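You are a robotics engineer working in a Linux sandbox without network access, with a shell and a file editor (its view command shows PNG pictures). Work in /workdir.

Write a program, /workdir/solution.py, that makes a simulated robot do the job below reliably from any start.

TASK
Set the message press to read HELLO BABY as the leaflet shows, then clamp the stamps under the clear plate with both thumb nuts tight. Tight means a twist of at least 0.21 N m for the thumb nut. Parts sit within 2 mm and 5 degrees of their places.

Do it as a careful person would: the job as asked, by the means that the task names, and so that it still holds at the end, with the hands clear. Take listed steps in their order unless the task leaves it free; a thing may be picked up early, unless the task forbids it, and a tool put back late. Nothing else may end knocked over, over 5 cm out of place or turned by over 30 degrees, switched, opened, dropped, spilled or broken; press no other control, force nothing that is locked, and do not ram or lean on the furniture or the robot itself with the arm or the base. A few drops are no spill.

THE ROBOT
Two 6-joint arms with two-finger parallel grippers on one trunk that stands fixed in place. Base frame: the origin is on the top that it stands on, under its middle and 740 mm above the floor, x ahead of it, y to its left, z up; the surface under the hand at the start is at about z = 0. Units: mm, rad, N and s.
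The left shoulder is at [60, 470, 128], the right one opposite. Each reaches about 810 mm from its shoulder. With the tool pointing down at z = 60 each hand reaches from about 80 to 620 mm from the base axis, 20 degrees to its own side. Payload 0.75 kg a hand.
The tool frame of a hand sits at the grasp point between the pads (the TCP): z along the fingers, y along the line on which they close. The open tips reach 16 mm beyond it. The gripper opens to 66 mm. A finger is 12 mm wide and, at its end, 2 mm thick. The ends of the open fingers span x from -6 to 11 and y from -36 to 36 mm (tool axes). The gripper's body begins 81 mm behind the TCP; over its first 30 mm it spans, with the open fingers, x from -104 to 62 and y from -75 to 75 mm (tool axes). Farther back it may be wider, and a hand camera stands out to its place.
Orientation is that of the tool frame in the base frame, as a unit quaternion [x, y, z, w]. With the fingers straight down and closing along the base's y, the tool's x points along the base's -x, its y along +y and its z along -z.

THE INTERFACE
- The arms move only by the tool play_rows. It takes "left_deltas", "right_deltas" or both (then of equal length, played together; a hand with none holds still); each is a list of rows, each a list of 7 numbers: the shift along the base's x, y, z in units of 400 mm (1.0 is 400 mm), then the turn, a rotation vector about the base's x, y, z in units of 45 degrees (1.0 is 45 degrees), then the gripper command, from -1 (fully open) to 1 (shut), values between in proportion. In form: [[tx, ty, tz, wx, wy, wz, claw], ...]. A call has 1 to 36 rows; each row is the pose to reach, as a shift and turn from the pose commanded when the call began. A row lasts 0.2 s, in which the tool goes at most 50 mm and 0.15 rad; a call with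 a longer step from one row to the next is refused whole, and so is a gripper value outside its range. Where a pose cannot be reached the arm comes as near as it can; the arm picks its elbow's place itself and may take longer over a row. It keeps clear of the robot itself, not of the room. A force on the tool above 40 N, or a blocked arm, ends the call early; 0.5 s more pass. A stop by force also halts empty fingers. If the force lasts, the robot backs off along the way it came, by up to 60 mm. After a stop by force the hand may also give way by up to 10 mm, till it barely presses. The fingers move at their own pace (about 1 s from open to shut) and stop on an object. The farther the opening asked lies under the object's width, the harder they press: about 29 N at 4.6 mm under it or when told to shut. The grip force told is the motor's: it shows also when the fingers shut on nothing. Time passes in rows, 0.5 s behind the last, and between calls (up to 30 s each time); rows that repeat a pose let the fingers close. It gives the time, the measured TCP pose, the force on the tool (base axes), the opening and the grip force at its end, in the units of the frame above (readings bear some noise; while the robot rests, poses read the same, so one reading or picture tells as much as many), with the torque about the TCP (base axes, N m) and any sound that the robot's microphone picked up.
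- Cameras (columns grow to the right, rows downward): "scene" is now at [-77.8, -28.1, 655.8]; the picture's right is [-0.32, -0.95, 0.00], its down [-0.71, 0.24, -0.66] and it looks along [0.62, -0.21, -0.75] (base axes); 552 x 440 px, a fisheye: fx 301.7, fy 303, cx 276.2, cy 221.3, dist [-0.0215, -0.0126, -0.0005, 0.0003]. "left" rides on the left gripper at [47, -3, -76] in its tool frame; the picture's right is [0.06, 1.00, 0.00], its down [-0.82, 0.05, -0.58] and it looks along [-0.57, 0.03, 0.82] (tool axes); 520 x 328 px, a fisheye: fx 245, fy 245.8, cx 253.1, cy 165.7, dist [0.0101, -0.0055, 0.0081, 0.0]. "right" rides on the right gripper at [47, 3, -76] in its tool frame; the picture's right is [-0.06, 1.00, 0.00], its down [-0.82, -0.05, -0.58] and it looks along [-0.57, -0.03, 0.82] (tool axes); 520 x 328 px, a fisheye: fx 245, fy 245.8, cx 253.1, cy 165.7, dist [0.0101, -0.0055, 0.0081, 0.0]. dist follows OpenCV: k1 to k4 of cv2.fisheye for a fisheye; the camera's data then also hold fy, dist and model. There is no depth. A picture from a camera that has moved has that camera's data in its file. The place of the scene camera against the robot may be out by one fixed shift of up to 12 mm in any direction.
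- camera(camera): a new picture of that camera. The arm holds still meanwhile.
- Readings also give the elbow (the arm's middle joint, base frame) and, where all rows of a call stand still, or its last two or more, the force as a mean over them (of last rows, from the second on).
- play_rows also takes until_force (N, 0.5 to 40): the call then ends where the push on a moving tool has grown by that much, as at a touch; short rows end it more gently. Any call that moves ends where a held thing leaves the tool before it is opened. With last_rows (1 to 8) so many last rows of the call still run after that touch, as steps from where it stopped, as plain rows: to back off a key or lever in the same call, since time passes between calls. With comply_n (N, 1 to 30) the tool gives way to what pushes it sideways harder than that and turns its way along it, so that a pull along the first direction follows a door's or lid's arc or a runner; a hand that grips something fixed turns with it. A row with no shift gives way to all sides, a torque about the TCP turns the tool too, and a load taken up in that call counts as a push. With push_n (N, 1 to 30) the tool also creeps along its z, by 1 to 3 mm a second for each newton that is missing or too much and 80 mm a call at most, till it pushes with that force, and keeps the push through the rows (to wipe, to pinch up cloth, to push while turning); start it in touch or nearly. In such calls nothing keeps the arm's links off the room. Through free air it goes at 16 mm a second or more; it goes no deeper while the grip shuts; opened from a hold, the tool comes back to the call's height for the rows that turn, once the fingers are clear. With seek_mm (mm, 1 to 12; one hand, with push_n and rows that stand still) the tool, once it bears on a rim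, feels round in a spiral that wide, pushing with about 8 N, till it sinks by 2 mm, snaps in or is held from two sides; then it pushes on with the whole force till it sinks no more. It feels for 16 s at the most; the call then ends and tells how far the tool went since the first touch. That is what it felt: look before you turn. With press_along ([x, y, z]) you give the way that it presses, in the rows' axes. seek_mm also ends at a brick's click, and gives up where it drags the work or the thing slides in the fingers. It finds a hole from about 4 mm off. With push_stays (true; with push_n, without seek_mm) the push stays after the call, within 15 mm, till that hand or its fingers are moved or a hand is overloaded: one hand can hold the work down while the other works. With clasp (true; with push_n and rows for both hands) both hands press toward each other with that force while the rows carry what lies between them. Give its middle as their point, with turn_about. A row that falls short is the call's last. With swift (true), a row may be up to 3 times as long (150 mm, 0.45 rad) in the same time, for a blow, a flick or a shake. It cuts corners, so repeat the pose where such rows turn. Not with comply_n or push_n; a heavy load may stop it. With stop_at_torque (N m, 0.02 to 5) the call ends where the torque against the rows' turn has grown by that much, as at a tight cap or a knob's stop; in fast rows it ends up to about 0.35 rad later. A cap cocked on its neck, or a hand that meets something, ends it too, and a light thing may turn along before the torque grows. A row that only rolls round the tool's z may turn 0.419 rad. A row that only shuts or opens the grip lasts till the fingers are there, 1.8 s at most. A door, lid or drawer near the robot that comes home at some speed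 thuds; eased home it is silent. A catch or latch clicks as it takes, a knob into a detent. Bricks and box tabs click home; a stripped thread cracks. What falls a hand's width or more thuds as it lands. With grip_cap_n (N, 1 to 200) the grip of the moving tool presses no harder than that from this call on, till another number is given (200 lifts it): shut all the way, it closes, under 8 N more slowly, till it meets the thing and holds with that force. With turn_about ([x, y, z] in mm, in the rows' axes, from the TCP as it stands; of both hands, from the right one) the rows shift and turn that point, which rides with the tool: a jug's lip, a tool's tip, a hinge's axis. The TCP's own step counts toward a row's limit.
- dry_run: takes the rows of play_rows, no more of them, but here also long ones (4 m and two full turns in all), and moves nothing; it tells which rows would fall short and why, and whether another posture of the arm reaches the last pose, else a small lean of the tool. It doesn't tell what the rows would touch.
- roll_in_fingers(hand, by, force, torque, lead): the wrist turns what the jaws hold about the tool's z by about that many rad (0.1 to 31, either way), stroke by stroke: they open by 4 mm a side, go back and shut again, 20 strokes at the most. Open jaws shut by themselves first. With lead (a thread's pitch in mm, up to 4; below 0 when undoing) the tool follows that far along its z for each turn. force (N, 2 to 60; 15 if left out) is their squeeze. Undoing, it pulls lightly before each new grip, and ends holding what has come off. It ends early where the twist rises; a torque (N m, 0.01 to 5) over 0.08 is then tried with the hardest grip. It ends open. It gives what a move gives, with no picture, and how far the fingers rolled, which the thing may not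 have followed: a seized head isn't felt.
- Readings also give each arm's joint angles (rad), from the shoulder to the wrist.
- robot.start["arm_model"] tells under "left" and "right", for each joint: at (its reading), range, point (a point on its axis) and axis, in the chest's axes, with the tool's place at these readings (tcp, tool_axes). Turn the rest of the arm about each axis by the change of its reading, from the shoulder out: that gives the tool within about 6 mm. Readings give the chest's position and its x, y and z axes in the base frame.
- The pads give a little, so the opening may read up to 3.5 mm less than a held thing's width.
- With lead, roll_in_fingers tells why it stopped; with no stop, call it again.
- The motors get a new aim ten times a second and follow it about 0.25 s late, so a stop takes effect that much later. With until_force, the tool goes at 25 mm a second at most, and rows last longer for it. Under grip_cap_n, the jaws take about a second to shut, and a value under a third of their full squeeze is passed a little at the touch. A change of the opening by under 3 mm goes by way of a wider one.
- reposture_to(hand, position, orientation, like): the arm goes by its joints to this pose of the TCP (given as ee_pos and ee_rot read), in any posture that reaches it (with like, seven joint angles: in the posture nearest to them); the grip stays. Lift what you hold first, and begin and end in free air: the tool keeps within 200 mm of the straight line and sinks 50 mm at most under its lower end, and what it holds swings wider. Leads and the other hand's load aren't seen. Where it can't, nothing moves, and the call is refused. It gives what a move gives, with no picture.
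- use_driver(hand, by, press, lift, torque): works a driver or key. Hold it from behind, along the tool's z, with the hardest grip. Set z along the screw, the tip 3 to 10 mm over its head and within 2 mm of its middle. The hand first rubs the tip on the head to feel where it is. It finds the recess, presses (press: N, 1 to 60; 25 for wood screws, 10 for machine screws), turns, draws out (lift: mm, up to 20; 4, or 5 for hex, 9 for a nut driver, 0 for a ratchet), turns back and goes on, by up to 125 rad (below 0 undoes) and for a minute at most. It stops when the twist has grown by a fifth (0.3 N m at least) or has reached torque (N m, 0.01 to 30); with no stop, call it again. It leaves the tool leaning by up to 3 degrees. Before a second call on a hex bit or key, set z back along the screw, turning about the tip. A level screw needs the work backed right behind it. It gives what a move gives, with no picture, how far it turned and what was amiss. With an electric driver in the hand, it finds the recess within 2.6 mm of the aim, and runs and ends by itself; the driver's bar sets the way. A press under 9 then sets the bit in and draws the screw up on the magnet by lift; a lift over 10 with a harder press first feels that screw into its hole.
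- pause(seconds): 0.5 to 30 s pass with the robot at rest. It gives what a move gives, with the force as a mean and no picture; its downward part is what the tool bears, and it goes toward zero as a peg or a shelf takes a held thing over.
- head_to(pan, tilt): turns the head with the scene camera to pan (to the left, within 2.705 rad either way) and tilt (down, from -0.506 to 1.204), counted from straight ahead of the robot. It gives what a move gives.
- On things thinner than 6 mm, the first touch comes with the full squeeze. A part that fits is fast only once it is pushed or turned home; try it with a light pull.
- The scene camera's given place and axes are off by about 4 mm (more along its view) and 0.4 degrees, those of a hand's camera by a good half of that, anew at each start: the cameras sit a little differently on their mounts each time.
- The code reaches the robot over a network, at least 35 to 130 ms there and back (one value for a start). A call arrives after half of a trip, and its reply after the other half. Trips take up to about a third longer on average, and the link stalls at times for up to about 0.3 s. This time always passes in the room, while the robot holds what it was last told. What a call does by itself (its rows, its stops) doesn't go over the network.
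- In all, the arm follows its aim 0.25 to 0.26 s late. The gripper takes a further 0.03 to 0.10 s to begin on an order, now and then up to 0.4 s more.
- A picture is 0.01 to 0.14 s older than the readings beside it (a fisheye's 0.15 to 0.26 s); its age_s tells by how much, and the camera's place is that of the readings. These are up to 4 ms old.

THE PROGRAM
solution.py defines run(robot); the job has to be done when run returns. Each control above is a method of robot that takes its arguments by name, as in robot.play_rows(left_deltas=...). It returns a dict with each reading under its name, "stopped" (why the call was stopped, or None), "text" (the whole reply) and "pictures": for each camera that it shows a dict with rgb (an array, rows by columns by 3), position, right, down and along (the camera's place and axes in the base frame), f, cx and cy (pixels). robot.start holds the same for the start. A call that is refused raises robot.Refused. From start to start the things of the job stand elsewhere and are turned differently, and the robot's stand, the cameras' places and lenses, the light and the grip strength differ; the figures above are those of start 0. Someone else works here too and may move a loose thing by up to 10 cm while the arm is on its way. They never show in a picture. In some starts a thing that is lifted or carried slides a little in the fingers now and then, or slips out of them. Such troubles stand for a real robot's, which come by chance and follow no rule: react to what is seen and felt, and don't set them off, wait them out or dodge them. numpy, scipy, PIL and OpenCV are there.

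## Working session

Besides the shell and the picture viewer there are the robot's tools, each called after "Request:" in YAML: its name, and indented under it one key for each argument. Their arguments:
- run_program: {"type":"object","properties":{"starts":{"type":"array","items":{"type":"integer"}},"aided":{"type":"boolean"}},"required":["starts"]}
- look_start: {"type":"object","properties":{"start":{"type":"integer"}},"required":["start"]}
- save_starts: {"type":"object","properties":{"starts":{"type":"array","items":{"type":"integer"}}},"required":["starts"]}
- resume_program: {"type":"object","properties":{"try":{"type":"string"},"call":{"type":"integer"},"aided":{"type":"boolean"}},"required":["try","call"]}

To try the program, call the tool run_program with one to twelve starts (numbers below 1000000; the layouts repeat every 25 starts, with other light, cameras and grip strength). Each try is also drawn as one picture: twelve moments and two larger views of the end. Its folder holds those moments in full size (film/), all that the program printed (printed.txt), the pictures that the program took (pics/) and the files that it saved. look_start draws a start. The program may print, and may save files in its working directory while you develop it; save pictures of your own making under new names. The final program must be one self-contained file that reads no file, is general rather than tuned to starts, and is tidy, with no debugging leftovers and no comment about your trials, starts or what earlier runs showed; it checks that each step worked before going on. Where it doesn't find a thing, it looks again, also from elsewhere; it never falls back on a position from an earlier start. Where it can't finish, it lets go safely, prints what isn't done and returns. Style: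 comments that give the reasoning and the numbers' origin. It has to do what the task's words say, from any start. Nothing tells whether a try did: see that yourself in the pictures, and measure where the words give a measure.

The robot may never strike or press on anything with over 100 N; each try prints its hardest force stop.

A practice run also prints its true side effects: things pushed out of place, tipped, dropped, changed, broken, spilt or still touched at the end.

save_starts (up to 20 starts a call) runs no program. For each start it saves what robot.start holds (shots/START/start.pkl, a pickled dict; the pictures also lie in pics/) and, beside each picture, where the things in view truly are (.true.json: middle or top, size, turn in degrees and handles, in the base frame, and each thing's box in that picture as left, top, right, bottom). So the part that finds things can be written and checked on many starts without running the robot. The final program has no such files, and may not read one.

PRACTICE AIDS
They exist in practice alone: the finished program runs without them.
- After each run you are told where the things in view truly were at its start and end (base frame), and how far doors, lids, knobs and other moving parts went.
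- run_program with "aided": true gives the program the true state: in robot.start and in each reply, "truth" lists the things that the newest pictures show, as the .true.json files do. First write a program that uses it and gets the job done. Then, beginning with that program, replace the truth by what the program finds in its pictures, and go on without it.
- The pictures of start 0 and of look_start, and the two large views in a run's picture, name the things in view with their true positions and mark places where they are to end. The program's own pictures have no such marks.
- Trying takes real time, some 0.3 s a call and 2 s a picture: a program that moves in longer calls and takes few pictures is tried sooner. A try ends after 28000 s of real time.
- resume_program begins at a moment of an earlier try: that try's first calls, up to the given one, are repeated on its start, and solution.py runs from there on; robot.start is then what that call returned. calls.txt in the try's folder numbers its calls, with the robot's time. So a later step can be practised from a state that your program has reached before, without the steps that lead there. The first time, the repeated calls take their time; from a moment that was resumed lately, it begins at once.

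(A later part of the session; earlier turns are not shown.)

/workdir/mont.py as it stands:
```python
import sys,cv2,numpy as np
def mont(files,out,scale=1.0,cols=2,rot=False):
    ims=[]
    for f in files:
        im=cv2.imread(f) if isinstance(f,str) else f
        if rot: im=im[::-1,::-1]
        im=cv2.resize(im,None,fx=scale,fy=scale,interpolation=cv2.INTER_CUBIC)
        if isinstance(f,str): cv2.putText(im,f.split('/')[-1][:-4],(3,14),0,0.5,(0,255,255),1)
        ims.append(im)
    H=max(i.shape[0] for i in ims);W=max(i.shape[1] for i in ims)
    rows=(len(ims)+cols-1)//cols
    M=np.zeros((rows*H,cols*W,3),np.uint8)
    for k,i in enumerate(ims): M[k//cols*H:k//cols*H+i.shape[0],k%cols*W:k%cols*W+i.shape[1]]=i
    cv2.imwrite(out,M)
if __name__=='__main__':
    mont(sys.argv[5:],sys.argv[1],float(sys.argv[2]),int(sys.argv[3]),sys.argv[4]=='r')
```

```bash
cd /workdir; cat src/i_find.py src/j_things.py src/k_plan.py
```

```text
# ------------------------------------------------------------------ things in a hand's picture (poses on the map)

GRAIN = 0.5         # mm a pixel of a straightened patch


def straightened(view, p, half):
    """The picture's part on the plane z = 0 of p, out to half either way; x runs down the rows."""
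    steps = np.arange(-half, half + GRAIN / 2, GRAIN)
    pixels = view.pixels(apply(p, np.stack(np.meshgrid(steps, steps, [0.0], indexing="ij"), axis=-1)[:, :, 0]))
    return view.sample(view.rgb, pixels), view.shows(pixels)


def inked(view, p, half):
    """Ink is a narrow line that is darker, above all in green, than what lies on both sides of it."""
    rgb, shown = straightened(view, p, half)
    red, green, blue = np.moveaxis(np.log(rgb + 8), -1, 0)
    dark = cv2.morphologyEx(green, cv2.MORPH_BLACKHAT, np.ones((9, 9), np.uint8))
    pink = cv2.GaussianBlur(red + blue - 2 * green, (0, 0), 1.5)
    return np.clip(dark, 0, 0.7) * np.clip((pink - np.median(pink[shown])) / 0.15 + 0.2, 0, 1) * shown if shown.any() else 0 * dark


@functools.cache
def letter_patch(letter, degrees):
    patch = np.zeros((8 * 49, 8 * 49), np.uint8)
    for stroke in strokes(letter):
        points = (stroke @ rot((0, 0, degrees * DEG)).T)[:, 1::-1] / GRAIN * 8 + 195.5
        cv2.polylines(patch, [points.round().astype(np.int32)], False, 255, 27)
    return cv2.GaussianBlur(cv2.resize(patch, (49, 49), interpolation=cv2.INTER_AREA).astype(np.float32), (0, 0), 1)


def best_letter(view, face, reach, turns):
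    """(likeness, letter, pose of the face) of the letter that is most like the ink within reach of face."""
    ink, best = inked(view, face, 12 + reach), (0.0, None, face)
    # A faint noise floor keeps blank patches from matching by chance.
    ink = (ink + 0.02 * (np.indices(ink.shape).sum(axis=0) % 2)).astype(np.float32)
    steps = np.arange(-reach, reach + GRAIN / 2, GRAIN)
    for letter, degrees in itertools.product(LETTERS, turns):
        scores = cv2.matchTemplate(ink, letter_patch(letter, degrees), cv2.TM_CCOEFF_NORMED)
        row, col = np.unravel_index(scores.argmax(), scores.shape)
        if scores[row, col] > best[0]:
            best = (float(scores[row, col]), letter, face @ flat(steps[row], steps[col], 0, degrees * DEG))
    return best


def fit_stamp(view, guess, letter, prior, reaches=(6, 2, 2)):
    """Fits a stamp, with the prior's axes in the middle of its head. Gives its pose and the fit's quality."""
    middle = HEAD[0]
    samples = placed(inverse(middle), stamp_lines(letter, tilt_of(guess) > 0.6))
    fit = view.fit(samples, inverse(view.pose) @ guess @ middle, prior, reaches, moved(inverse(middle), [HEAD, FOOT]))
    return view.pose @ fit.pose @ inverse(middle), fit.quality


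def fit_askew(view, guess, letter, tight, loose):
    """Fits a stamp with a tight prior on its lean, and with a loose one, which has to do clearly better.

    Seen from straight above, the faint lower edges fold onto the strong upper ones; that proves nothing.
    """
    plain, askew = fit_stamp(view, guess, letter, tight), fit_stamp(view, guess, letter, loose, (8, 4, 2, 2))
    leans = np.linalg.norm(rotvec(inverse(plain[0]) @ askew[0])) > 6 * DEG
    return askew if leans and askew[1] > plain[1] + 0.06 and face_shown(view, askew[0]) < math.cos(14 * DEG) else plain


def face_shown(view, p):
    """The cosine of the angle under which the camera sees a stamp's face."""
    return float(unit(view.pose[:3, 3] - apply(p, (0, 0, FACE))) @ p[:3, 2])


def read_face(view, p):
    """(likeness, letter, pose) from the face of a stamp whose head has been fitted either way round."""
    likeness, letter, face = best_letter(view, p @ pose((0, 0, FACE)), 1.5, (0, 180))
    return likeness, letter, p if face[:3, 0] @ p[:3, 0] > 0 else p @ flat(0, 0, 0, math.pi)


def find_upright(view, place, reach):
    """(pose, letter) of a stamp that shows its letter within reach of place, or None."""
    likeness, letter, face = best_letter(view, flat(*place[:2], place[2] + FACE), reach, range(0, 360, 8))
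    if likeness < 0.5:
        return None
    p = face @ pose((0, 0, -FACE))
    for _ in range(2):
        # It may stand askew on the edge of something.
        p, quality = fit_askew(view, p, letter, *(spread((3, 3, 4), (lean, lean, 0.1)) for lean in (0.015, 0.2)))
        before = letter
        likeness, letter, p = read_face(view, p)
        note("  upright", before, letter, likeness, quality, tilt_of(p) / DEG)  # DEV
        if letter == before and likeness > 0.7 and quality > 0.45:
            return p, letter
    return None


def pink_middle(view, place, reach, least):
    """The middle of the patch nearest to place that is pinker than its surroundings by least, or None."""
    half = reach + 30
    rgb, shown = straightened(view, pose(place), half)
    red, green, blue = np.moveaxis(np.log(cv2.GaussianBlur(rgb, (0, 0), 2) + 8), -1, 0)
    pink = red + blue - 2 * green
    if not shown.any():
        return None
    pink = np.clip(pink - np.median(pink[shown & (pink > np.percentile(pink[shown], 40))]), 0, 2 * least) * shown
    pink = cv2.GaussianBlur(pink, (0, 0), 7 / GRAIN)
    offsets = np.moveaxis(np.indices(pink.shape), 0, -1) * GRAIN - half
    peaks = offsets[(pink == ndimage.maximum_filter(pink, 21)) & (pink > 0.6 * least)]
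    peaks = [peak for peak in peaks if np.hypot(*peak) < reach]
    return place + (*min(peaks, key=np.linalg.norm), 0) if peaks else None


def resting(p, body, floor):
    """The pose, raised or lowered till the body's lowest corner is on the floor."""
    return raised(p, floor - corners(moved(p, body))[:, 2].min())


def find_tipped(view, place, reach):
    """(pose, letter or None) of a stamp that lies on a side or on its face near place, or None."""
    middle = pink_middle(view, place + 18 * UP, reach, 0.04)
    if middle is None:
        return None
    found = []
    for tip, yaws in (((90, 0, 0), 360), ((0, 90, 0), 360), ((180, 0, 0), 180)):
        for yaw in range(0, yaws, 15):
            p = flat(*middle[:2], 0, yaw * DEG) @ pose(axes=rot(np.array(tip) * DEG)) @ pose((0, 0, -12))
            p = resting(p, [HEAD, FOOT], place[2])
            prior = spread(4, np.where(np.abs(p[2, :3]) > 0.5, 0.12, 0.015))
            p, quality = fit_stamp(view, p, None, prior, (7, 2))
            found.append((quality, p, prior))
    ranked = []
    for _, p, prior in sorted(found, key=lambda item: -item[0])[:8]:
        p, quality = fit_stamp(view, p, None, prior, (2, 2))
        likeness, letter, turned = read_face(view, p) if face_shown(view, p) > 0.25 else (0.4, None, p)
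        # A face in view has to show a letter.
        ranked.append((quality + 0.4 * (likeness - 0.4), turned, letter if likeness > 0.7 else None))
    ranked.sort(key=lambda item: -item[0])
    note("  tipped", [(round(s, 2), l, np.round(p[:3, 2], 1).tolist()) for s, p, l in ranked[:4]])  # DEV
    return ranked[0][1:] if ranked[0][0] > 0.45 else None


def fit_round(view, guess, model, prior, reaches=(6, 2, 2), start=None):
    """Fits a nut or the plate, whose outlines depend on where the camera is. Gives the pose and the quality."""
    guess, start = (None if p is None else inverse(view.pose) @ p for p in (guess, start))
    fit = view.fit(model(inverse(guess if start is None else start)[:3, 3]), guess, prior, reaches, start=start)
    return view.pose @ fit.pose, fit.quality


def find_nut(view, place, reach):
    middle = pink_middle(view, place + 12 * UP, reach, 0.3)
    if middle is None:
        return None
    p, quality = max((fit_round(view, flat(*middle[:2], place[2], yaw * DEG), nut_lines, spread(3, (0.015, 0.015, 0.15)),
                                (8, 4, 2, 2)) for yaw in (0, 15, 30)), key=lambda found: found[1])
    note("  nut", quality)  # DEV
    return p if quality > 0.55 else None


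def find_plate(view, guess):
    p, quality = fit_round(view, guess, plate_lines, spread((7, 7, 4), (0.015, 0.015, 0.05)), (18, 8, 4, 2, 2))
    note("  plate", quality)  # DEV
    return p if quality > 0.55 else None


# ------------------------------------------------------------------ the loose things and their grasps

# The tool's pose in the thing's frame, the width gripped, and what it adds to the cost of setting the thing home.
Grasp = collections.namedtuple("Grasp", "tool width drawback")
PITCHES = (0, 12, -12, 25, -25, 38, -38)


def tips_at(height, yaw, pitch, depth=0.0, aside=0.0):
    """The tool that closes level on a point of a thing's axis, with its tips so far beyond and beside it."""
    return pose((0, 0, height)) @ hand_down(yaw * DEG) @ pose(axes=rot((0, pitch * DEG, 0))) @ pose((aside, 0, depth) - TIPS)


class Thing:
    """A loose thing. Till a hand's camera has measured it, only its place is known, to about 10 mm.

    body: its boxes. entry: how far above its seat it bears on a rim when it misses. feet: where it would bear.
    steps: the heights above its seat at which it is checked on the way in. turns: its symmetries.
    """

    letter, feet, turns = None, [(0, 0, 0)], (0, 180)

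    def __init__(self, p, strength=1.0):
        self.pose, self.strength = p, strength
        self.measured, self.placed, self.looks, self.failed = False, False, 0, collections.Counter()

    def __str__(self):
        return " ".join(filter(None, (type(self).__name__.lower(), self.letter)))

    @property
    def middle(self):
        return self.pose @ self.body[0][0]

    def boxes(self):
        if self.measured:
            return moved(self.pose, self.body)
        return [box(self.pose, (-19, -19, 0), (19, 19, 28))] if self.strength > SURE else []

    def outline(self):
        shares = np.array(list(itertools.product((-1, 0, 1), np.linspace(-1, 1, 5), (-1, 1))))
        return np.vstack([apply(middle, shares * half) for middle, half in self.body])

    def alike(self, p):
        return [p @ flat(0, 0, 0, turn * DEG) for turn in self.turns]

    def nearest(self, p):
        """Of the poses that look like p, the one nearest to the pose known so far."""
        return max(self.alike(p), key=lambda other: np.sum(other[:3, :3] * self.pose[:3, :3]))


class Stamp(Thing):
    body, entry, steps = [HEAD, FOOT], 5.1, (0.9,)
    # Seated, the upper 11 mm of the head stand above the deck, and the rows leave room only across the long side.
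    # A lying stamp is taken 3 mm higher, to pass over the 12 mm high tray that it may lie against.
    grasps = [Grasp(tips_at(13.5, yaw, side + pitch, -1 - abs(pitch) / 30 - 3 * bool(side % 180 and abs(pitch) < 30)),
                    25.7 if yaw % 180 else 21.5, 0 if yaw % 180 and not side and abs(pitch) < 30 else np.inf)
              for yaw in range(0, 360, 90) for side in range(0, 360, 90) for pitch in PITCHES]

    @property
    def turns(self):
        return (0, 180) if self.letter in (None, "H", "O") else (0,)

    def find(self, view, place, reach):
        p, letter = find_upright(view, place, reach) or find_tipped(view, place, reach) or (None, None)
        if p is None:
            return None
        known, self.letter = self.letter, letter
        p, self.letter = self.nearest(p), letter or known
        return p

    def fit(self, view, guess, prior, reaches):
        return fit_stamp(view, guess, self.letter, prior, reaches)


class Nut(Thing):
    body, entry, steps, turns = column(np.eye(4), 14, 0, 15), 4.4, (0.2,), range(0, 360, 45)
    # Each pad takes two lobes. The nut lies near the wrist's roll axis, which passes beside the tips' middle.
    grasps = [Grasp(tips_at(10, yaw + 22.5, pitch, 5 - abs(pitch) / 15, 1.5), 26.8, np.inf if pitch else 0)
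              for yaw in range(0, 360, 45) for pitch in PITCHES]

    def find(self, view, place, reach):
        p = find_nut(view, place, reach)
        return None if p is None else self.nearest(p)

    def fit(self, view, guess, prior, reaches):
        return fit_round(view, guess, nut_lines, prior, reaches)


class Plate(Thing):
    body, entry, steps, feet = [KNOB, SHEET], 16.0, (12.0, 7.0, 0.5), [(*at, 0) for at in STUDS]
    # Fingers that close along the plate keep it from tipping on one stud, and the camera sees both its ends.
    grasps = [Grasp(tips_at(28, yaw, pitch, 5), 27.4, 1.5 * abs(math.sin(yaw * DEG)))
              for yaw in range(0, 360, 30) for pitch in PITCHES]

    def boxes(self):
        return moved(self.pose, self.body)

    def find(self, view, place, reach):
        return find_plate(view, self.pose)

    def fit(self, view, guess, prior, reaches):
        return fit_round(view, guess, plate_lines, prior, reaches)


# ------------------------------------------------------------------ choosing the arm, the grasp and a place to regrasp

HOVER = 27.0        # from this far above a grasp the camera sees the thing between the fingers
RELAY_COST = 3.0    # putting down and regrasping: worse than a lean of 12 degrees, better than one of 25
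SPOTS = [flat(x, y) for x in range(60, 481, 20) for y in range(-420, 421, 20)]

# One carry, to the thing's seat (final) or to a place on the table.
Move = collections.namedtuple("Move", "cost arm grasp opening end final")


def lean_cost(tool):
    """The hand's body meets the table at a lean of 57 degrees toward its camera, or of 41 away from it."""
    lean = math.acos(np.clip(-tool[2, 2], -1, 1)) / DEG
    return 0.5 * (lean / 12) ** 2 if lean < (56 if tool[2, 0] < 0 else 42) else np.inf


def effort(space, p, grasp):
    """(cost, opening of the fingers) to take or leave a thing at p with this grasp."""
    tool, best = p @ grasp.tool, (np.inf, None)
    q = space.arm.joints_for(tool, 0.1) if lean_cost(tool) < np.inf else None
    above = None if q is None else space.arm.joints_for(raised(tool, HOVER), 0.07)
    if above is None:
        return best
    cost = lean_cost(tool) + 0.05 * abs(q[5]) + 4 * max(0, 0.6 + space.arm.link.crank - above[2])
    for play, drawback in ((15, 0), (10, 0.6), (7, 2)):
        room, body = space.gaps(q, grasp.width + play)
        if room > 1.5 and body > 5:
            best = min(best, (cost + drawback + max(0, 4.5 - room) + 0.1 * max(0, 30 - body), grasp.width + play))
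        if room > 4.5:
            break
    return best


def cheapest(p, options, bound):
    """(cost, option) of the best of the options (cost so far, space, grasp), sorted by cost, at p."""
    best = (bound, None)
    for option in options:
        cost, space, grasp = option[:3]
        if cost + lean_cost(p @ grasp.tool) < best[0]:
            best = min(best, (cost + effort(space, p, grasp)[0], option), key=lambda found: found[0])
    return best


def stances(thing):
    """The ways in which a thing can rest on the table, upright first."""
    tips = ((90, 0, 0), (-90, 0, 0), (0, 90, 0), (0, -90, 0), (180, 0, 0)) if isinstance(thing, Stamp) else ()
    return [np.eye(4)] + [resting(pose(axes=rot(np.array(tip) * DEG)) @ inverse(HEAD[0]), thing.body, 0) for tip in tips]


def free_spots(thing, boxes, stance, detour):
    """(cost, pose) of places on the table with room round the thing, the cheapest first."""
    outline = apply(stance, thing.outline())
    inner = np.abs(outline[:, :2]).max(axis=0).min()
    ranked = [(detour(spot) + 0.04 * max(0, 40 - room), spot) for spot in SPOTS
              if (room := clearance(apply(spot, [(0, 0, 5), (0, 0, 25)]), boxes) - inner) > 14]
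    for cost, spot in sorted(ranked, key=lambda item: item[0]):
        for yaw in range(0, 360, 30):
            p = spot @ flat(0, 0, 0, yaw * DEG)
            if clearance(apply(p, outline), boxes) > 12:
                yield cost, p @ stance


def regrasp(thing, seat, stance, starts, ends, boxes, best):
    """A move that is cheaper than best, if there is one, to a spot where one of the ends can take the thing on."""
    least = [min((cost + lean_cost(stance @ grasp.tool) for cost, _, grasp, *_ in options), default=np.inf)
             for options in (starts, ends)]
    for cost, p in free_spots(thing, boxes, stance, lambda spot: 0.002 * (apart(spot, thing.pose) + apart(spot, seat))):
        cost += RELAY_COST
        if cost + least[0] + min(least[1], 40) >= best.cost - 0.3:
            break
        # Where none can, the thing is at least brought nearer.
        cost += cheapest(p, ends, min(40 + 0.05 * apart(p, seat), best.cost - cost - least[0]))[0]
        first, option = cheapest(p, starts, best.cost - cost - 0.01)
        if option is not None:
            best = Move(cost + first, option[1].arm, option[2], option[3], p, False)
    return best


def plan(thing, seat, arms, boxes, active):
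    """The first move of the cheapest way to bring a thing to its seat; its cost is infinite if there is none."""
    starts, ends, flips, best = [], [], [], Move(np.inf, *[None] * 5)
    for space, grasp in itertools.product([Space(arm, boxes) for arm in arms], thing.grasps):
        start, opening = effort(space, thing.pose, grasp)
        start += 0.5 * (space.arm is not active) + 4 * thing.failed[space.arm.name, id(grasp)]
        end, goal = min(((grasp.drawback + effort(space, p, grasp)[0], p) for p in thing.alike(seat)
                         if grasp.drawback < np.inf), key=lambda found: found[0], default=(np.inf, None))
        starts.append((start, space, grasp, opening))
        ends.append((end, space, grasp))
        flips.append((lean_cost(grasp.tool), space, grasp))
        if start + end < best.cost:
            best = Move(start + end, space.arm, grasp, opening, goal, True)
    starts, ends, flips = (sorted((option for option in options if option[0] < np.inf), key=lambda option: option[0])
                           for options in (starts, ends, flips))
    boxes = boxes + robot_boxes(arms)
    best = regrasp(thing, seat, np.eye(4), starts, ends, boxes, best) if ends else best
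    if best.cost == np.inf and tilt_of(thing.pose) > 45 * DEG:
        # A stamp that cannot be stood up from where it lies is first laid on a side in the open.
        for side in stances(thing)[1:]:
            best = regrasp(thing, seat, side, starts, flips, boxes, best)
    return best
```

```bash
cd /workdir; cat src/l_place.py src/m_job.py
```

```text
# ------------------------------------------------------------------ keeping track of the table

class Workplace:
    """The arms, and what is known of the things. All poses lie on the scene camera's map."""

    def __init__(self, robot):
        self.robot = robot
        self.arms = [Arm(robot, name) for name in ("left", "right")]
        self.things, self.fixed, self.paper, self.trays = [], [], [], []
        self.press, self.lift, self.active, self.lost = None, 0.0, None, None

    def boxes(self, *without):
        return self.fixed + [b for thing in self.things if thing not in without for b in thing.boxes()]

    def space(self, arm):
        return Space(arm, self.boxes(arm.load), None if arm.load is None else apply(arm.held, arm.load.outline()))

    def park(self, arm):
        """Beside the table's middle, out of the scene camera's view of it and of the other arm's way."""
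        self.space(arm).travel(pose(arm.shoulder + (230, 0, 100)) @ hand_down(), FULL_OPENING)

    def use(self, arm):
        """One arm works at a time."""
        if self.active not in (None, arm):
            self.park(self.active)
        self.active = arm

    def overview(self, pan):
        self.use(None)
        self.robot.head_to(pan=pan, tilt=1.2 - abs(pan) / 4)
        view = View(self.robot.camera(camera="scene")["pictures"]["scene"])
        view.pose = raised(view.pose, self.lift)
        return view

    def prepare(self):
        for arm in self.arms:
            seat_camera(arm)
            self.park(arm)
        self.find_fixtures()
        for arm in self.arms:
            self.use(arm)
            calibrate(arm, self.press, self.boxes())
        self.inspect_all(SURE)
        # Things may have been moved meanwhile.
        self.take_stock(self.overview(0.0))
        self.inspect_all(SURE)

    def find_fixtures(self):
        for pan in (0.0, 0.45, -0.45):
            view = self.overview(pan)
            press = Survey(view).press()
            if press is not None:
                break
        else:
            raise Trouble("the press is not in view")
        # The press's size in the picture tells the error of the camera's height.
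        self.press, self.lift = flat(*press[:2, 3], 0, yaw_of(press)), -press[2, 3]
        view.pose = raised(view.pose, self.lift)
        survey = Survey(view)
        survey.cover(press_boxes(self.press) + robot_boxes(self.arms))
        self.trays, leaflet = survey.trays(), survey.leaflet()
        self.fixed = press_boxes(self.press) + self.trays
        if leaflet is not None:
            self.paper = [leaflet_box(leaflet, 1, 12)]
            self.fixed.append(leaflet_box(leaflet @ flat(-4, 0), 150, 8))
        self.take_stock(view)

    def take_stock(self, view, near=None):
        """Adds what the view shows and is not known yet. A hand's view counts only near the place looked at."""
        survey = Survey(view)
        # From afar, the grey of the press passes for pink.
        survey.cover(self.paper + robot_boxes(self.arms) + [b for t in self.things if t.placed for b in t.boxes()]
                     + press_boxes(self.press) * (near is None))
        for strength, kind, p in survey.small_things():
            reached = min(apart(p, pose(arm.shoulder)) for arm in self.arms) < 700 and -140 < p[0, 3] < 680
            if reached and abs(p[1, 3]) < 600 and (near is None or apart(p, near) < 150) and all(
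                    apart(p, thing.middle) > 20 for thing in self.things):
                self.things.append((Nut if kind == "nut" else Stamp)(raised(p, self.floor_at(p)), strength))
        if not any(isinstance(thing, Plate) for thing in self.things) and (p := survey.plate()) is not None:
            self.things.append(Plate(p))
        note("stock", [(str(t), np.round(t.pose[:2, 3]).tolist(), round(t.strength, 3)) for t in self.things if not t.measured])  # DEV

    def floor_at(self, p):
        """About how high a thing stands there: between a pocket's floor and the deck, in a tray, or on the table."""
        point = np.array([[*p[:2, 3], 11]])
        return 16 if clearance(point, press_boxes(self.press)) < 0 else 4 if clearance(point, self.trays) < -6 else 0

    def measure(self, thing, view, reach):
        """The pose at which the view shows the thing, within reach of where it was known to be, or None."""
        bottom = corners(moved(thing.pose, thing.body))[:, 2].min()
        p = thing.find(view, np.r_[thing.middle[:2, 3], bottom], reach)
        note("measure", thing, None if p is None else to_twist(inverse(thing.pose) @ p))  # DEV
        if p is not None:
            # Away from the press, the arm's idea of its height is a few mm off; the floor tells better.
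            floor = self.floor_at(p @ thing.body[0][0])
            level = resting(p, thing.body, floor)
            thing.pose, thing.measured = level if floor < 10 and abs(level[2, 3] - p[2, 3]) < 6 else p, True
            self.things = [t for t in self.things if t is thing or t.placed or apart(t.middle, thing.middle) > 16]
        return p

    def lose(self, thing, near):
        self.things, self.lost = [t for t in self.things if t is not thing], near

    def look_at(self, target, depth, **ways):
        """A picture of the target from the nearer hand that has a place to take it from, or None."""
        for arm in sorted(self.arms, key=lambda a: apart(pose(target), pose(a.shoulder)) - 30 * (a is self.active)):
            p = self.space(arm).viewpoint(target, depth, **ways)
            if p is not None:
                self.use(arm)
                self.space(arm).travel(p, FULL_OPENING)
                return arm.look()
        return None

    def inspect(self, thing):
        """A close look; each further one is from another side."""
        ways = dict(yaws=[130 * thing.looks + d for d in (0, 40, -40)], leans=(20, 0, 35, -20)) if thing.looks else {}
        thing.looks += 1
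        target = thing.middle[:3, 3]
        view = self.look_at(target, 120 if isinstance(thing, Plate) else 85, **ways)
        if view is None or self.measure(thing, view, 18) is not None:
            return
        # A nut that was half hidden looks as faint as a stamp.
        nut = Nut(thing.pose)
        if isinstance(thing, Stamp) and self.measure(nut, view, 18) is not None:
            self.things.append(nut)
        elif pink_middle(view, target, 18, 0.04) is None and thing.looks > isinstance(thing, Plate):
            self.lose(thing, self.lost)

    def inspect_all(self, least):
        while todo := [t for t in self.things if not t.measured and t.looks < 3 and t.strength > least]:
            here = self.press if self.active is None else self.active.pose
            side = 0 if self.active is None else np.sign(self.active.shoulder[1])
            self.inspect(min(todo, key=lambda t: apart(t.pose, here) + 1000 * (t.pose[1, 3] * side < 0)))

    def look_round(self, near):
        view = self.look_at(near[:3, 3] * (1, 1, 0), 170)
        if view is not None:
            self.take_stock(view, near)

    def searches(self):
        """Ever wider ways to look for what is missing; each gives how faint a patch is then worth a close look."""
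        yield SURE
        if self.lost is not None:
            near, self.lost = self.lost, None
            self.look_round(near)
            yield SURE
        for pan in (0.0, 0.6, -0.6):
            self.take_stock(self.overview(pan))
            yield SURE
        for x, y in [self.press[:2, 3], *((x, y) for y in (400, 200, 0, -200, -400) for x in (60, 260, 460))]:
            self.look_round(flat(x, y))
            yield SURE
        yield 0.0

    def provide(self, kind, letter):
        """The loose things of this kind and letter. A lying stamp that hides its letter may be any."""
        for least in self.searches():
            self.inspect_all(least)
            for wanted in (letter, None):
                found = [t for t in self.things if isinstance(t, kind) and t.measured and not t.placed and t.letter == wanted]
                if found:
                    return found
        return []


# ------------------------------------------------------------------ the job

MESSAGE = "HELLOBABY"       # the leaflet sets it in this order, the far row first, then the plate and the nuts
PLATE_SEAT = flat(0, 0, SEAT + FACE)
ON_STUD = 45.4              # a nut sinks this far onto the 49 mm high stud before its thread takes


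class Job(Workplace):
    def sight_press(self, arm, view):
        """Where this view shows the press: for the last mm only that counts, not the arm's readings."""
        letters = "".join(t.letter for t in sorted((t for t in self.things if t.placed and t.letter), key=lambda t: t.order))
        hiding = [b for t in self.things if t.placed and not t.letter for b in t.boxes()[:1]]
        if arm.load is not None:
            hiding += moved(view.pose @ inverse(arm.mount) @ arm.held, arm.load.body[:1])
        guess = inverse(view.pose) @ self.press
        for reaches in ((6, 2, 2), (14, 6, 2, 2)):
            fit = view.fit(press_lines(inverse(guess)[:3, 3], letters), guess, spread(reaches[0] / 2.5, 0.015), reaches,
                           others=moved(inverse(view.pose), hiding))
            note("  press", fit.quality, fit.count, to_twist(inverse(guess) @ fit.pose))  # DEV
            if fit.quality > 0.5:
                return view.pose @ fit.pose
        raise Trouble(f"the {arm.name} hand's camera does not find the press")

    def sight_load(self, arm, view):
        """Where the load lies in the fingers. Between flat pads it can only slide along them and turn on them."""
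        tool, turn = view.pose @ inverse(arm.mount), np.kron(np.eye(2), arm.held[:3, :3])
        (p, quality), (slid, better) = (
            arm.load.fit(view, tool @ arm.held, turn.T @ spread((mm, 0.7, mm), (0.02, rad, 0.02)) @ turn, reaches)
            for mm, rad, reaches in ((1.5, 0.05, (5, 2, 2)), (5, 0.2, (14, 6, 2, 2))))
        held = inverse(tool) @ (slid if better > quality + 0.08 else p)
        note("  load", quality, better, to_twist(inverse(arm.held) @ held), arm.opening)  # DEV
        if max(quality, better) > 0.45:
            arm.held = held

    def pick(self, thing, move):
        """Takes the thing up. Gives False if the last look shows that it needs another plan."""
        arm, grasp, letter, p = move.arm, move.grasp, thing.letter, thing.pose
        self.use(arm)
        self.space(arm).travel(raised(p @ grasp.tool, HOVER), move.opening)
        for _ in range(3):
            before, p = p, self.measure(thing, arm.look(), 14)
            if p is None:
                self.lose(thing, thing.pose)
                raise Trouble(f"the {thing} is no longer where it was")
            tool, off = p @ grasp.tool, to_twist(inverse(before @ grasp.tool) @ p @ grasp.tool)
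            cost, opening = effort(Space(arm, self.boxes(thing)), thing.pose, grasp)
            if cost == np.inf or thing.letter != letter or np.linalg.norm(off[3:]) > 15 * DEG:
                return False
            if np.linalg.norm(off[:3]) < 4 and opening == arm.asked:
                break
            arm.go(raised(tool, HOVER), opening=opening)
        arm.go(raised(tool, 16), tool, touching=True)
        if arm.held_up > 3.5:
            raise Trouble(f"the fingers met something above the {thing}")
        arm.grip(0)
        note("gripped", thing, arm.opening, arm.held_up)  # DEV
        if abs(arm.opening + 0.8 - grasp.width) > 2.5:
            raise Trouble(f"the fingers closed to {arm.opening} mm at the {thing}")
        arm.load, arm.held = thing, inverse(grasp.tool)
        self.sight_load(arm, arm.look())
        return True

    def let_go(self, arm):
        """Opens by little, so that the fingers stay clear of the neighbours, and draws straight up."""
        if arm.load is not None:
            arm.load.pose, arm.load = arm.pose_at(arm.reading()) @ arm.held, None
        arm.grip(min(arm.opening + 9, FULL_OPENING) if arm.asked == 0 else arm.asked)
        arm.follow([arm.q] + (arm.straight(arm.q, raised(arm.pose, 35)) or Space(arm, self.boxes()).aloft(arm.q) or [arm.q]))

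    def put_down(self, arm, p):
        """Feels for the table in steps of 3 mm, about 8 N each, as its height is known only to a few mm."""
        self.space(arm).travel(raised(p @ inverse(arm.held), 20))
        self.sight_load(arm, arm.look())
        for depth in range(1, 14, 3):
            arm.go(raised(p @ inverse(arm.held), -depth), touching=True)
            note("  down", depth, arm.held_up)  # DEV
            if arm.held_up > 2.5:
                break
        arm.go(raised(arm.pose, max(arm.held_up - 1.5, 0)), touching=True)
        self.let_go(arm)

    def insert(self, arm, seat):
        """Lowers the load into its seat (press frame), which takes it within about 1 mm.

        The soft arm lands some tenths of a mm off, anew each time, so a miss is lifted and tried again.
        """
        thing, random, offset = arm.load, np.random.default_rng(), np.zeros(3)
        press = self.press
        self.space(arm).travel(raised(press @ seat @ inverse(arm.held), thing.entry + 13))
        for attempt in range(8):
            view = arm.look()
            self.sight_load(arm, view)
            press = self.sight_press(arm, view)
            for height in thing.steps:
                arm.go(raised(press @ pose(offset) @ seat @ inverse(arm.held), height), touching=True)
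                view = arm.look()
                self.sight_load(arm, view)
                there = inverse(self.sight_press(arm, view)) @ view.pose @ inverse(arm.mount) @ arm.held
                note("insert", attempt, height, to_twist(inverse(seat) @ there), arm.held_up)  # DEV
                if apply(inverse(seat) @ there, thing.feet)[:, 2].max() > height + 2.1:
                    break
            else:
                arm.go(raised(arm.pose, -height - 0.5), touching=True)
                return
            miss = there[:3, 3] - seat[:3, 3]
            offset = (0.5 * (offset - miss) + random.normal(0, 0.1 * attempt, 3)) * (1, 1, 0)
            arm.go(raised(arm.pose, thing.entry + 13 - height))
        raise Trouble(f"the {thing} does not go into its place")

    def seated(self, thing, seat, arm, view):
        """Whether the view shows the thing in its seat, to the task's 2 mm and 5 degrees."""
        press, letter = self.sight_press(arm, view), thing.letter
        p = self.measure(thing, view, 8)
        if p is None:
            self.lose(thing, thing.pose)
            return False
        off = min((to_twist(inverse(press @ seat) @ other) for other in thing.alike(p)), key=lambda t: abs(t[5]))
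        note("seated?", thing, off)  # DEV
        return thing.letter == letter and np.abs(off[:3]).max() < 2 and np.linalg.norm(off[3:]) < 5 * DEG

    def recover(self):
        """After a mishap: what is still held goes onto a free spot, and the hand draws up."""
        arm = self.active
        if arm is None:
            return
        thing = arm.load
        if thing is not None:
            arm.grip(0)
            if arm.opening < 15:
                arm.load = None
                self.lose(thing, arm.pose)
        if arm.load is not None:
            space, grasp = Space(arm, self.boxes(thing)), Grasp(inverse(arm.held), arm.opening, 0)
            boxes = self.boxes(thing) + robot_boxes(self.arms)
            for stance in stances(thing):
                for _, p in free_spots(thing, boxes, stance, lambda spot: 0.004 * apart(spot, arm.pose)):
                    if effort(space, p, grasp)[0] < 20:
                        return self.put_down(arm, p)
        self.let_go(arm)

    def bring(self, kind, letter, seat):
        """Brings a thing of this kind into its seat and gives the arm, which still holds it; or None."""
        things = self.provide(kind, letter)
        if not things:
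            raise Unfinished(f"no {kind.__name__.lower()} {letter or ''} was found")
        move, thing = min(((plan(t, self.press @ seat, self.arms, self.boxes(t), self.active), t) for t in things),
                          key=lambda found: found[0].cost)
        if move.cost == np.inf:
            self.lose(thing, thing.pose)
            raise Trouble(f"the fingers find no room at the {thing}")
        note("MOVE", thing, thing.pose[:3, 3], move.arm.name, move.cost, move.opening, move.final, move.end[:2, 3])  # DEV
        try:
            if not self.pick(thing, move):
                return None
            if not move.final:
                return self.put_down(move.arm, move.end)
            self.insert(move.arm, inverse(self.press) @ move.end)
            return move.arm
        except Trouble:
            thing.failed[move.arm.name, id(move.grasp)] += 1
            raise

    def set_part(self, kind, letter, seat):
        for _ in range(12):
            checkpoint(self)  # DEV
            try:
                arm = self.bring(kind, letter, seat)
                if arm is not None:
                    thing = arm.load
                    self.let_go(arm)
                    thing.order = sum(t.placed for t in self.things)
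                    thing.placed = True
                    thing.placed = self.seated(thing, seat, arm, arm.look())
                    if thing.placed:
                        return thing
            except (Trouble, self.robot.Refused) as trouble:
                print(trouble)
                note("TROUBLE", trouble)  # DEV
                self.recover()
        raise Unfinished(f"the {kind.__name__.lower()} {letter or ''} is not in its place")


class Unfinished(Exception):
    """The job cannot go on."""
```

```bash
cd /workdir; ls runs; cat vw.py; cat x_old10.py | sed -n 1,200p
```

```text
002_start1
004_start0
005_start4
005_start6
006_start3
007_start7
008_start28
008_start3
009_start28
009_start3
009_start53
010_start28
010_start3
010_start53
010_start7
010_start78
011_start0
011_start1
011_start2
011_start3
011_start4
011_start5
011_start6
011_start7
011_start8
012_start0
012_start10
012_start12
012_start17
012_start5
012_start9
013_start13
013_start3
"""dev: rebuild the Views of a run"""
import os; os.environ['OMP_NUM_THREADS']='1'
from core import *; import core,pickle,sys
from mont import mont
np.set_printoptions(linewidth=220,suppress=True,precision=2)
core.note=lambda *a:None
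class Fake:
    def __init__(s,st): s.start=st
class Run:
    def __init__(s,d):
        s.L=pickle.load(open(f'runs/{d}/log.pkl','rb'));s.D=pickle.load(open(f'runs/{d}/views.pkl','rb'));s.press=s.D['press'];s.n=len(s.D['views'])
    def arm(s,i):
        d=s.D['views'][i];a=Arm(Fake(s.L[0][2]),d['arm']);a.mount,a.q,a.base,a.errors=d['mount'],d['q'],d['base'],d['errors'];return a
    def view(s,i):
        d=s.D['views'][i];v=View(s.L[d['call']][2]['pictures'][d['arm']]);v.pose=d['pose'];s.arm(i).mask_fingers(v,d['opening']);return v
    def truth(s):
        T={}
        for n,k,r in s.L:
            for t in r.get('truth',[]): T[(t['name'],tuple(t['centre']))]=t
        return list(T.values())
def draw(v,samples_list=(),crop=None,s=1,label=None):
    im=np.clip(v.rgb[...,::-1],0,255).astype(np.uint8);x0=y0=0
    if crop is not None:
        c,r=crop;x0,y0=int(c[0])-r,int(c[1])-r;im=cv2.copyMakeBorder(im,400,400,400,400,0)[y0+400:y0+400+2*r,x0+400:x0+400+2*r]
    im=cv2.resize(im,None,fx=s,fy=s,interpolation=cv2.INTER_CUBIC)
    for pts,col in samples_list:
        for u in v.project(pts[:,:3]): cv2.circle(im,(int((u[0]-x0+.5)*s),int((u[1]-y0+.5)*s)),1,col,-1)
    if label: cv2.putText(im,label,(3,14),0,.45,(0,0,255),1)
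    return im
if __name__=='__main__':
    R=Run(sys.argv[1]);sc=float(sys.argv[2]);cols=int(sys.argv[3])
    mont([draw(R.view(int(i)),s=sc,label=i) for i in sys.argv[4:]],'v/a.png',1,cols)
import os; os.environ['OMP_NUM_THREADS']=os.environ['OPENBLAS_NUM_THREADS']='1'
import sys,pickle; sys.path.insert(0,'/workdir')
from exp2 import *
def which0(robot):
    for s in range(40):
        if np.allclose(pickle.load(open(f'/workdir/shots/{s}/start.pkl','rb'))['pictures']['right']['position'],robot.start['pictures']['right']['position'],atol=.3): return s
def extra(r): return [l for l in r['text'].split('\n') if not l.startswith(('left','right','chest','head','t:'))]
def raw(arm,twists,rest=3,**k):
    rows=[[*map(float,np.array(t[:3])/400),*map(float,np.array(t[3:])/(45*DEG)),1-2*arm.asked/66] for t in twists]
    arm.reply=arm.robot.play_rows(**{arm.name+'_deltas':rows+rows[-1:]*rest},**k)
    t=twists[-1];arm.aim=pose(arm.aim[:3,3]+t[:3],rot(t[3:])@arm.aim[:3,:3])

def tilt_trials(arm,t,letter,press,slot,trials):
    P=tpose(t,11)
    turn=best_turn(arm,[lambda k:grasp(P,9,k),lambda k:grasp(press,9,k)],(0,180))
    G=grasp(P,9,turn);swing(arm,raised(G,110));arm.go(raised(G,25),opening=44)
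    v=arm.look();f=find_stamp(v,P,letter);print('stamp',f.quality,(v.pose@f.pose)[:3,3]);P=v.pose@f.pose
    G=grasp(P,8,turn);arm.go(G);arm.grip(0);arm.go(raised(G,60))
    H0=H=inverse(G)@P
    def inhand(v):
        f=v.fit(stamp_lines(letter),inverse(arm.mount)@H0,spread((1,1,2),(.02,.06,.02)),own=[HEAD]);return arm.mount@f.pose
    H=inhand(arm.look())
    seat=lambda Pr:Pr@flat(*POCKETS[slot],SEAT)
    swing(arm,raised(seat(press)@inverse(H),70));Pr=press
    def measure(tag):
        v=arm.look();H=inhand(v);Pr,f=fitpress(arm,v,press,moved(inverse(arm.mount)@H,[HEAD]))
        e=to_twist(inverse(seat(Pr))@arm.pose@H);print('  ',tag,round(f.quality,2),e*M,(to_twist(inverse(H0)@H)*M)[[1,2,3]],arm.reply[arm.name+'_ft_force']);return H,Pr,e
    rs=np.random.default_rng(slot)
    sx,sy=np.sign(arm.link.shoulder[:2]-seat(press)[:2,3])
    for k in range(trials):
        miss=pose((*rs.uniform(-1.2,1.2,2),0))
        def at(tilt,off,depth): return seat(Pr)@miss@pose((sx*(13.2-.8*off),sy*(11.4-off),11-depth),rot(tilt*DEG*np.array([-sy,sx,0])))@pose((-13*sx,-11*sy,-5))@inverse(H)
        arm.go(at(9,2,-30));arm.go(at(9,2,-18));v=arm.look();H=inhand(v);Pr,f=fitpress(arm,v,press,moved(inverse(arm.mount)@H,[HEAD]));print('trial',k,miss[:2,3],round(f.quality,2))
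        arm.go(at(9,2,2.3),touching=True)
        if k%3==0: v=arm.look();h=inhand(v);p,f=fitpress(arm,v,press,moved(inverse(arm.mount)@h,[HEAD]));print('   corner',(apply(inverse(seat(p))@arm.pose@h,(13*sx,11*sy,5))-(13.2*sx,11.4*sy,11))*(-sx,-sy,-1))
        arm.go(at(9,-3.5,3),touching=True,pace=.1)
        if k%3==0: v=arm.look();h=inhand(v);p,f=fitpress(arm,v,press,moved(inverse(arm.mount)@h,[HEAD]));print('   corner',(apply(inverse(seat(p))@arm.pose@h,(13*sx,11*sy,5))-(13.2*sx,11.4*sy,11))*(-sx,-sy,-1))
        arm.go(at(4.5,-3.5,5),at(0,-2.5,6.5),touching=True,pace=.3);arm.go(at(0,.3,6.5),touching=True)
        measure('end')
        if k<trials-1: arm.go(at(0,.3,-10),touching=True)
    arm.grip(33);arm.go(raised(arm.pose,30));v=arm.look();Pr,f=fitpress(arm,v,press);g=inverse(v.pose)@seat(Pr);f=v.fit(stamp_lines(letter),g,spread(3,.05),own=[HEAD]);print('released',f.quality,to_twist(inverse(g)@f.pose)*M);arm.go(raised(arm.pose,70))
def spin(arm,to,step=.4,**k):
    d=(to-arm.q[5]);n=int(abs(d)/step)+1;z=arm.aim[:3,2]*arm.link.hand
    raw(arm,[np.r_[0,0,0,z*d*(i+1)/n] for i in range(n)],rest=2,**k);arm.q=arm.q.copy();arm.q[5]=to
def nut2(arm,t,press,stud,trials,cap):
    P=flat(*t['centre'][:2],0,np.radians(t['yaw']));gr=lambda P,k:P@tool((0,0,5),k)@pose((0,0,-TIPS[2]))
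    k0=best_turn(arm,[lambda k:gr(P,k)],range(0,360,45))
    swing(arm,raised(gr(P,k0),100));arm.go(raised(gr(P,k0),30),opening=46)
    P=fit_thing(arm.look(),P,nut_lines,15,lambda l:l[...,0]-l[...,1]>.4,spread(3,(.015,.015,.08)))
    G=gr(P,k0);arm.go(G);arm.grip(0);show(arm,'nut');arm.go(raised(G,100));H=inverse(G)@P
    def inhand(v):
        g=inverse(arm.mount)@H;f=v.fit(nut_lines(inverse(g)[:3,3]),g,spread(1.5,(.04,.04,.1)));return arm.mount@f.pose
    H=inhand(arm.look())
    top=lambda Pr:Pr@flat(*STUDS[stud],49)@tool((0,0,0),90)@pose(axes=H[:3,:3])@inverse(H)
    swing(arm,raised(top(press),60));Pr=press;rs=np.random.default_rng(1)
    def measure(tag):
        v=arm.look();h=inhand(v);p,f=fitpress(arm,v,press,moved(inverse(arm.mount)@h,[NUT]));N=inverse(p@flat(*STUDS[stud]))@arm.pose@h
        print('  ',tag,N[:3,3],N[:2,2]*1e3,'in hand',h[:3,3],arm.reply[arm.name+'_ft_force']);return h,p,N[2,3]
    for k in range(trials+4):
        arm.go(raised(top(Pr),25));arm.go(raised(top(Pr),14));H,Pr,z=measure('hover')
        miss=pose((*rs.uniform(-1,1,2)*(k<trials),0));T=miss@top(Pr)
        arm.go(raised(T,-2.5),touching=True);_,_,z=measure('down %s'%miss[:2,3])
        if z>47.6:
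            a=np.arange(1,31)*math.pi/5
            raw(arm,[np.r_[r*math.cos(x),r*math.sin(x),0,0,0,0] for x,r in zip(a,1.5+a/a[-1]*4)]+[np.zeros(6)],rest=1);_,_,z=measure('spiral')
        if z<47.6 and k>=trials: break
        arm.go(raised(T,8),touching=True)
    arm.go(raised(T,-5.5),touching=True);measure('seat')
    s=arm.link.hand
    def state(tag):
        r=arm.reply;h=arm.name;print(tag,'t',r['t'],'roll',r[h+'_joint angles'][6],'p',arm.pose_at(arm.reading())[:3,3],'F',r[h+'_ft_force'],'M',r[h+'_moment'],'w',r[h+'_grip_width'],r[h+'_finger_force'],extra(r))
    for i in range(11):
        spin(arm,s*2.9);state('turned %d'%i)
        if arm.reply[arm.name+'_moment'][2]>.3 or arm.opening<20: break
        arm.grip(38);arm.q=arm.reading();arm.q[5]=s*2.9;arm.aim0=arm.aim
        spin(arm,-s*2.9);v=arm.look();g=inverse(arm.mount)@H
        f=max([v.fit(nut_lines(inverse(g@flat(0,0,0,a*DEG))[:3,3]),g@flat(0,0,0,a*DEG),spread(3,(.04,.04,.1)),(10,4,2,2)) for a in(0,15,30)],key=lambda f:f.quality);h=arm.mount@f.pose
        p,_=fitpress(arm,v,press,moved(f.pose,[NUT]));N=inverse(p@flat(*STUDS[stud]))@arm.pose@h;print('   nut',round(f.quality,2),N[:3,3],round(yaw_of(N)/DEG%45),'in hand',h[:3,3])
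        if f.quality<.5: break
        raw(arm,[np.r_[arm.pose[:3,:3]@(h[:3,3]-(0,0,21.5))*.6,0,0,0]],rest=1)
        arm.grip(0,grip_cap_n=cap)
    arm.grip(38);spin(arm,0);arm.look();arm.grip(0,grip_cap_n=200)
    for i in range(14):
        spin(arm,arm.q[5]+s*.02);state('tight')
        if arm.reply[arm.name+'_moment'][2]>.55: break
    arm.grip(40);arm.look();raw(arm,[np.array([0,0,30,0,0,0]),np.array([0,0,60,0,0,0])]);arm.look()
def mast(arm,R):
    for T in(tool((200,-150,100),0,0),tool((170,-130,60),-140,40),tool((70,-200,80),90,-40)):
        if arm.joints_for(T) is None: print('no');continue
        swing(arm,T);arm.look()
    for yaw in(0,90,180,-90):
      for a,b in(((200,-12,25),(20,-12,25)),((0,-200,25),(0,-20,25)),((-60,-200,25),(-60,-20,25)),((250,-470,25),(100,-470,25))):
        T=tool(a,yaw)
        if arm.joints_for(raised(T,100)) is None: print('no',yaw,a);continue
        swing(arm,raised(T,100));d=np.array(b)-a
        rows=[[*map(float,(d*i/18-(0,0,100))/400),0,0,0,-1] for i in range(19)]
        print(yaw,a,b,[l for l in R.dry_run(right_deltas=rows)['text'].split('\n')])
    swing(arm,tool((300,-470,230),0))
    for pan,tilt in((0,.75),(.5,1.1),(-.5,1.1)):
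        print(extra(R.head_to(pan=pan,tilt=tilt)));R.camera(camera='scene')
def run(robot):
    R=Log(robot);S=int(os.getcwd().split('start')[-1])
    try:
        A={h:Arm(R,h) for h in('left','right')};P0=tpose(truth(robot,'press frame')[0],28)
        A['left'].go(tool((300,470,230),20));arm=A['right']
        if S==7: return mast(arm,R)
        if S in(3,103):
            arm.go(tool((300,-470,230),-20));arm=A['left'];press=calibrate(arm,P0)
            return tilt_trials(arm,[t for t in truth(robot,'letter b') if t['centre'][1]>0][0],'B',press,5,12)
        press=calibrate(arm,P0)
        if S in(28,128): return tilt_trials(arm,truth(robot,'letter h')[0],'H',press,2,12)
        arm.go(tool((330,-380,200),-20));arm=A['left'];press2=calibrate(arm,P0)
        plate(arm,truth(robot,'clamp plate')[0],press2);swing(arm,tool((330,380,200),20))
        nut2(A['right'],min(truth(robot,'thumb nut'),key=lambda t:t['centre'][0]),press,1,4,8 if S==53 else 14)
    finally: R.save()
```

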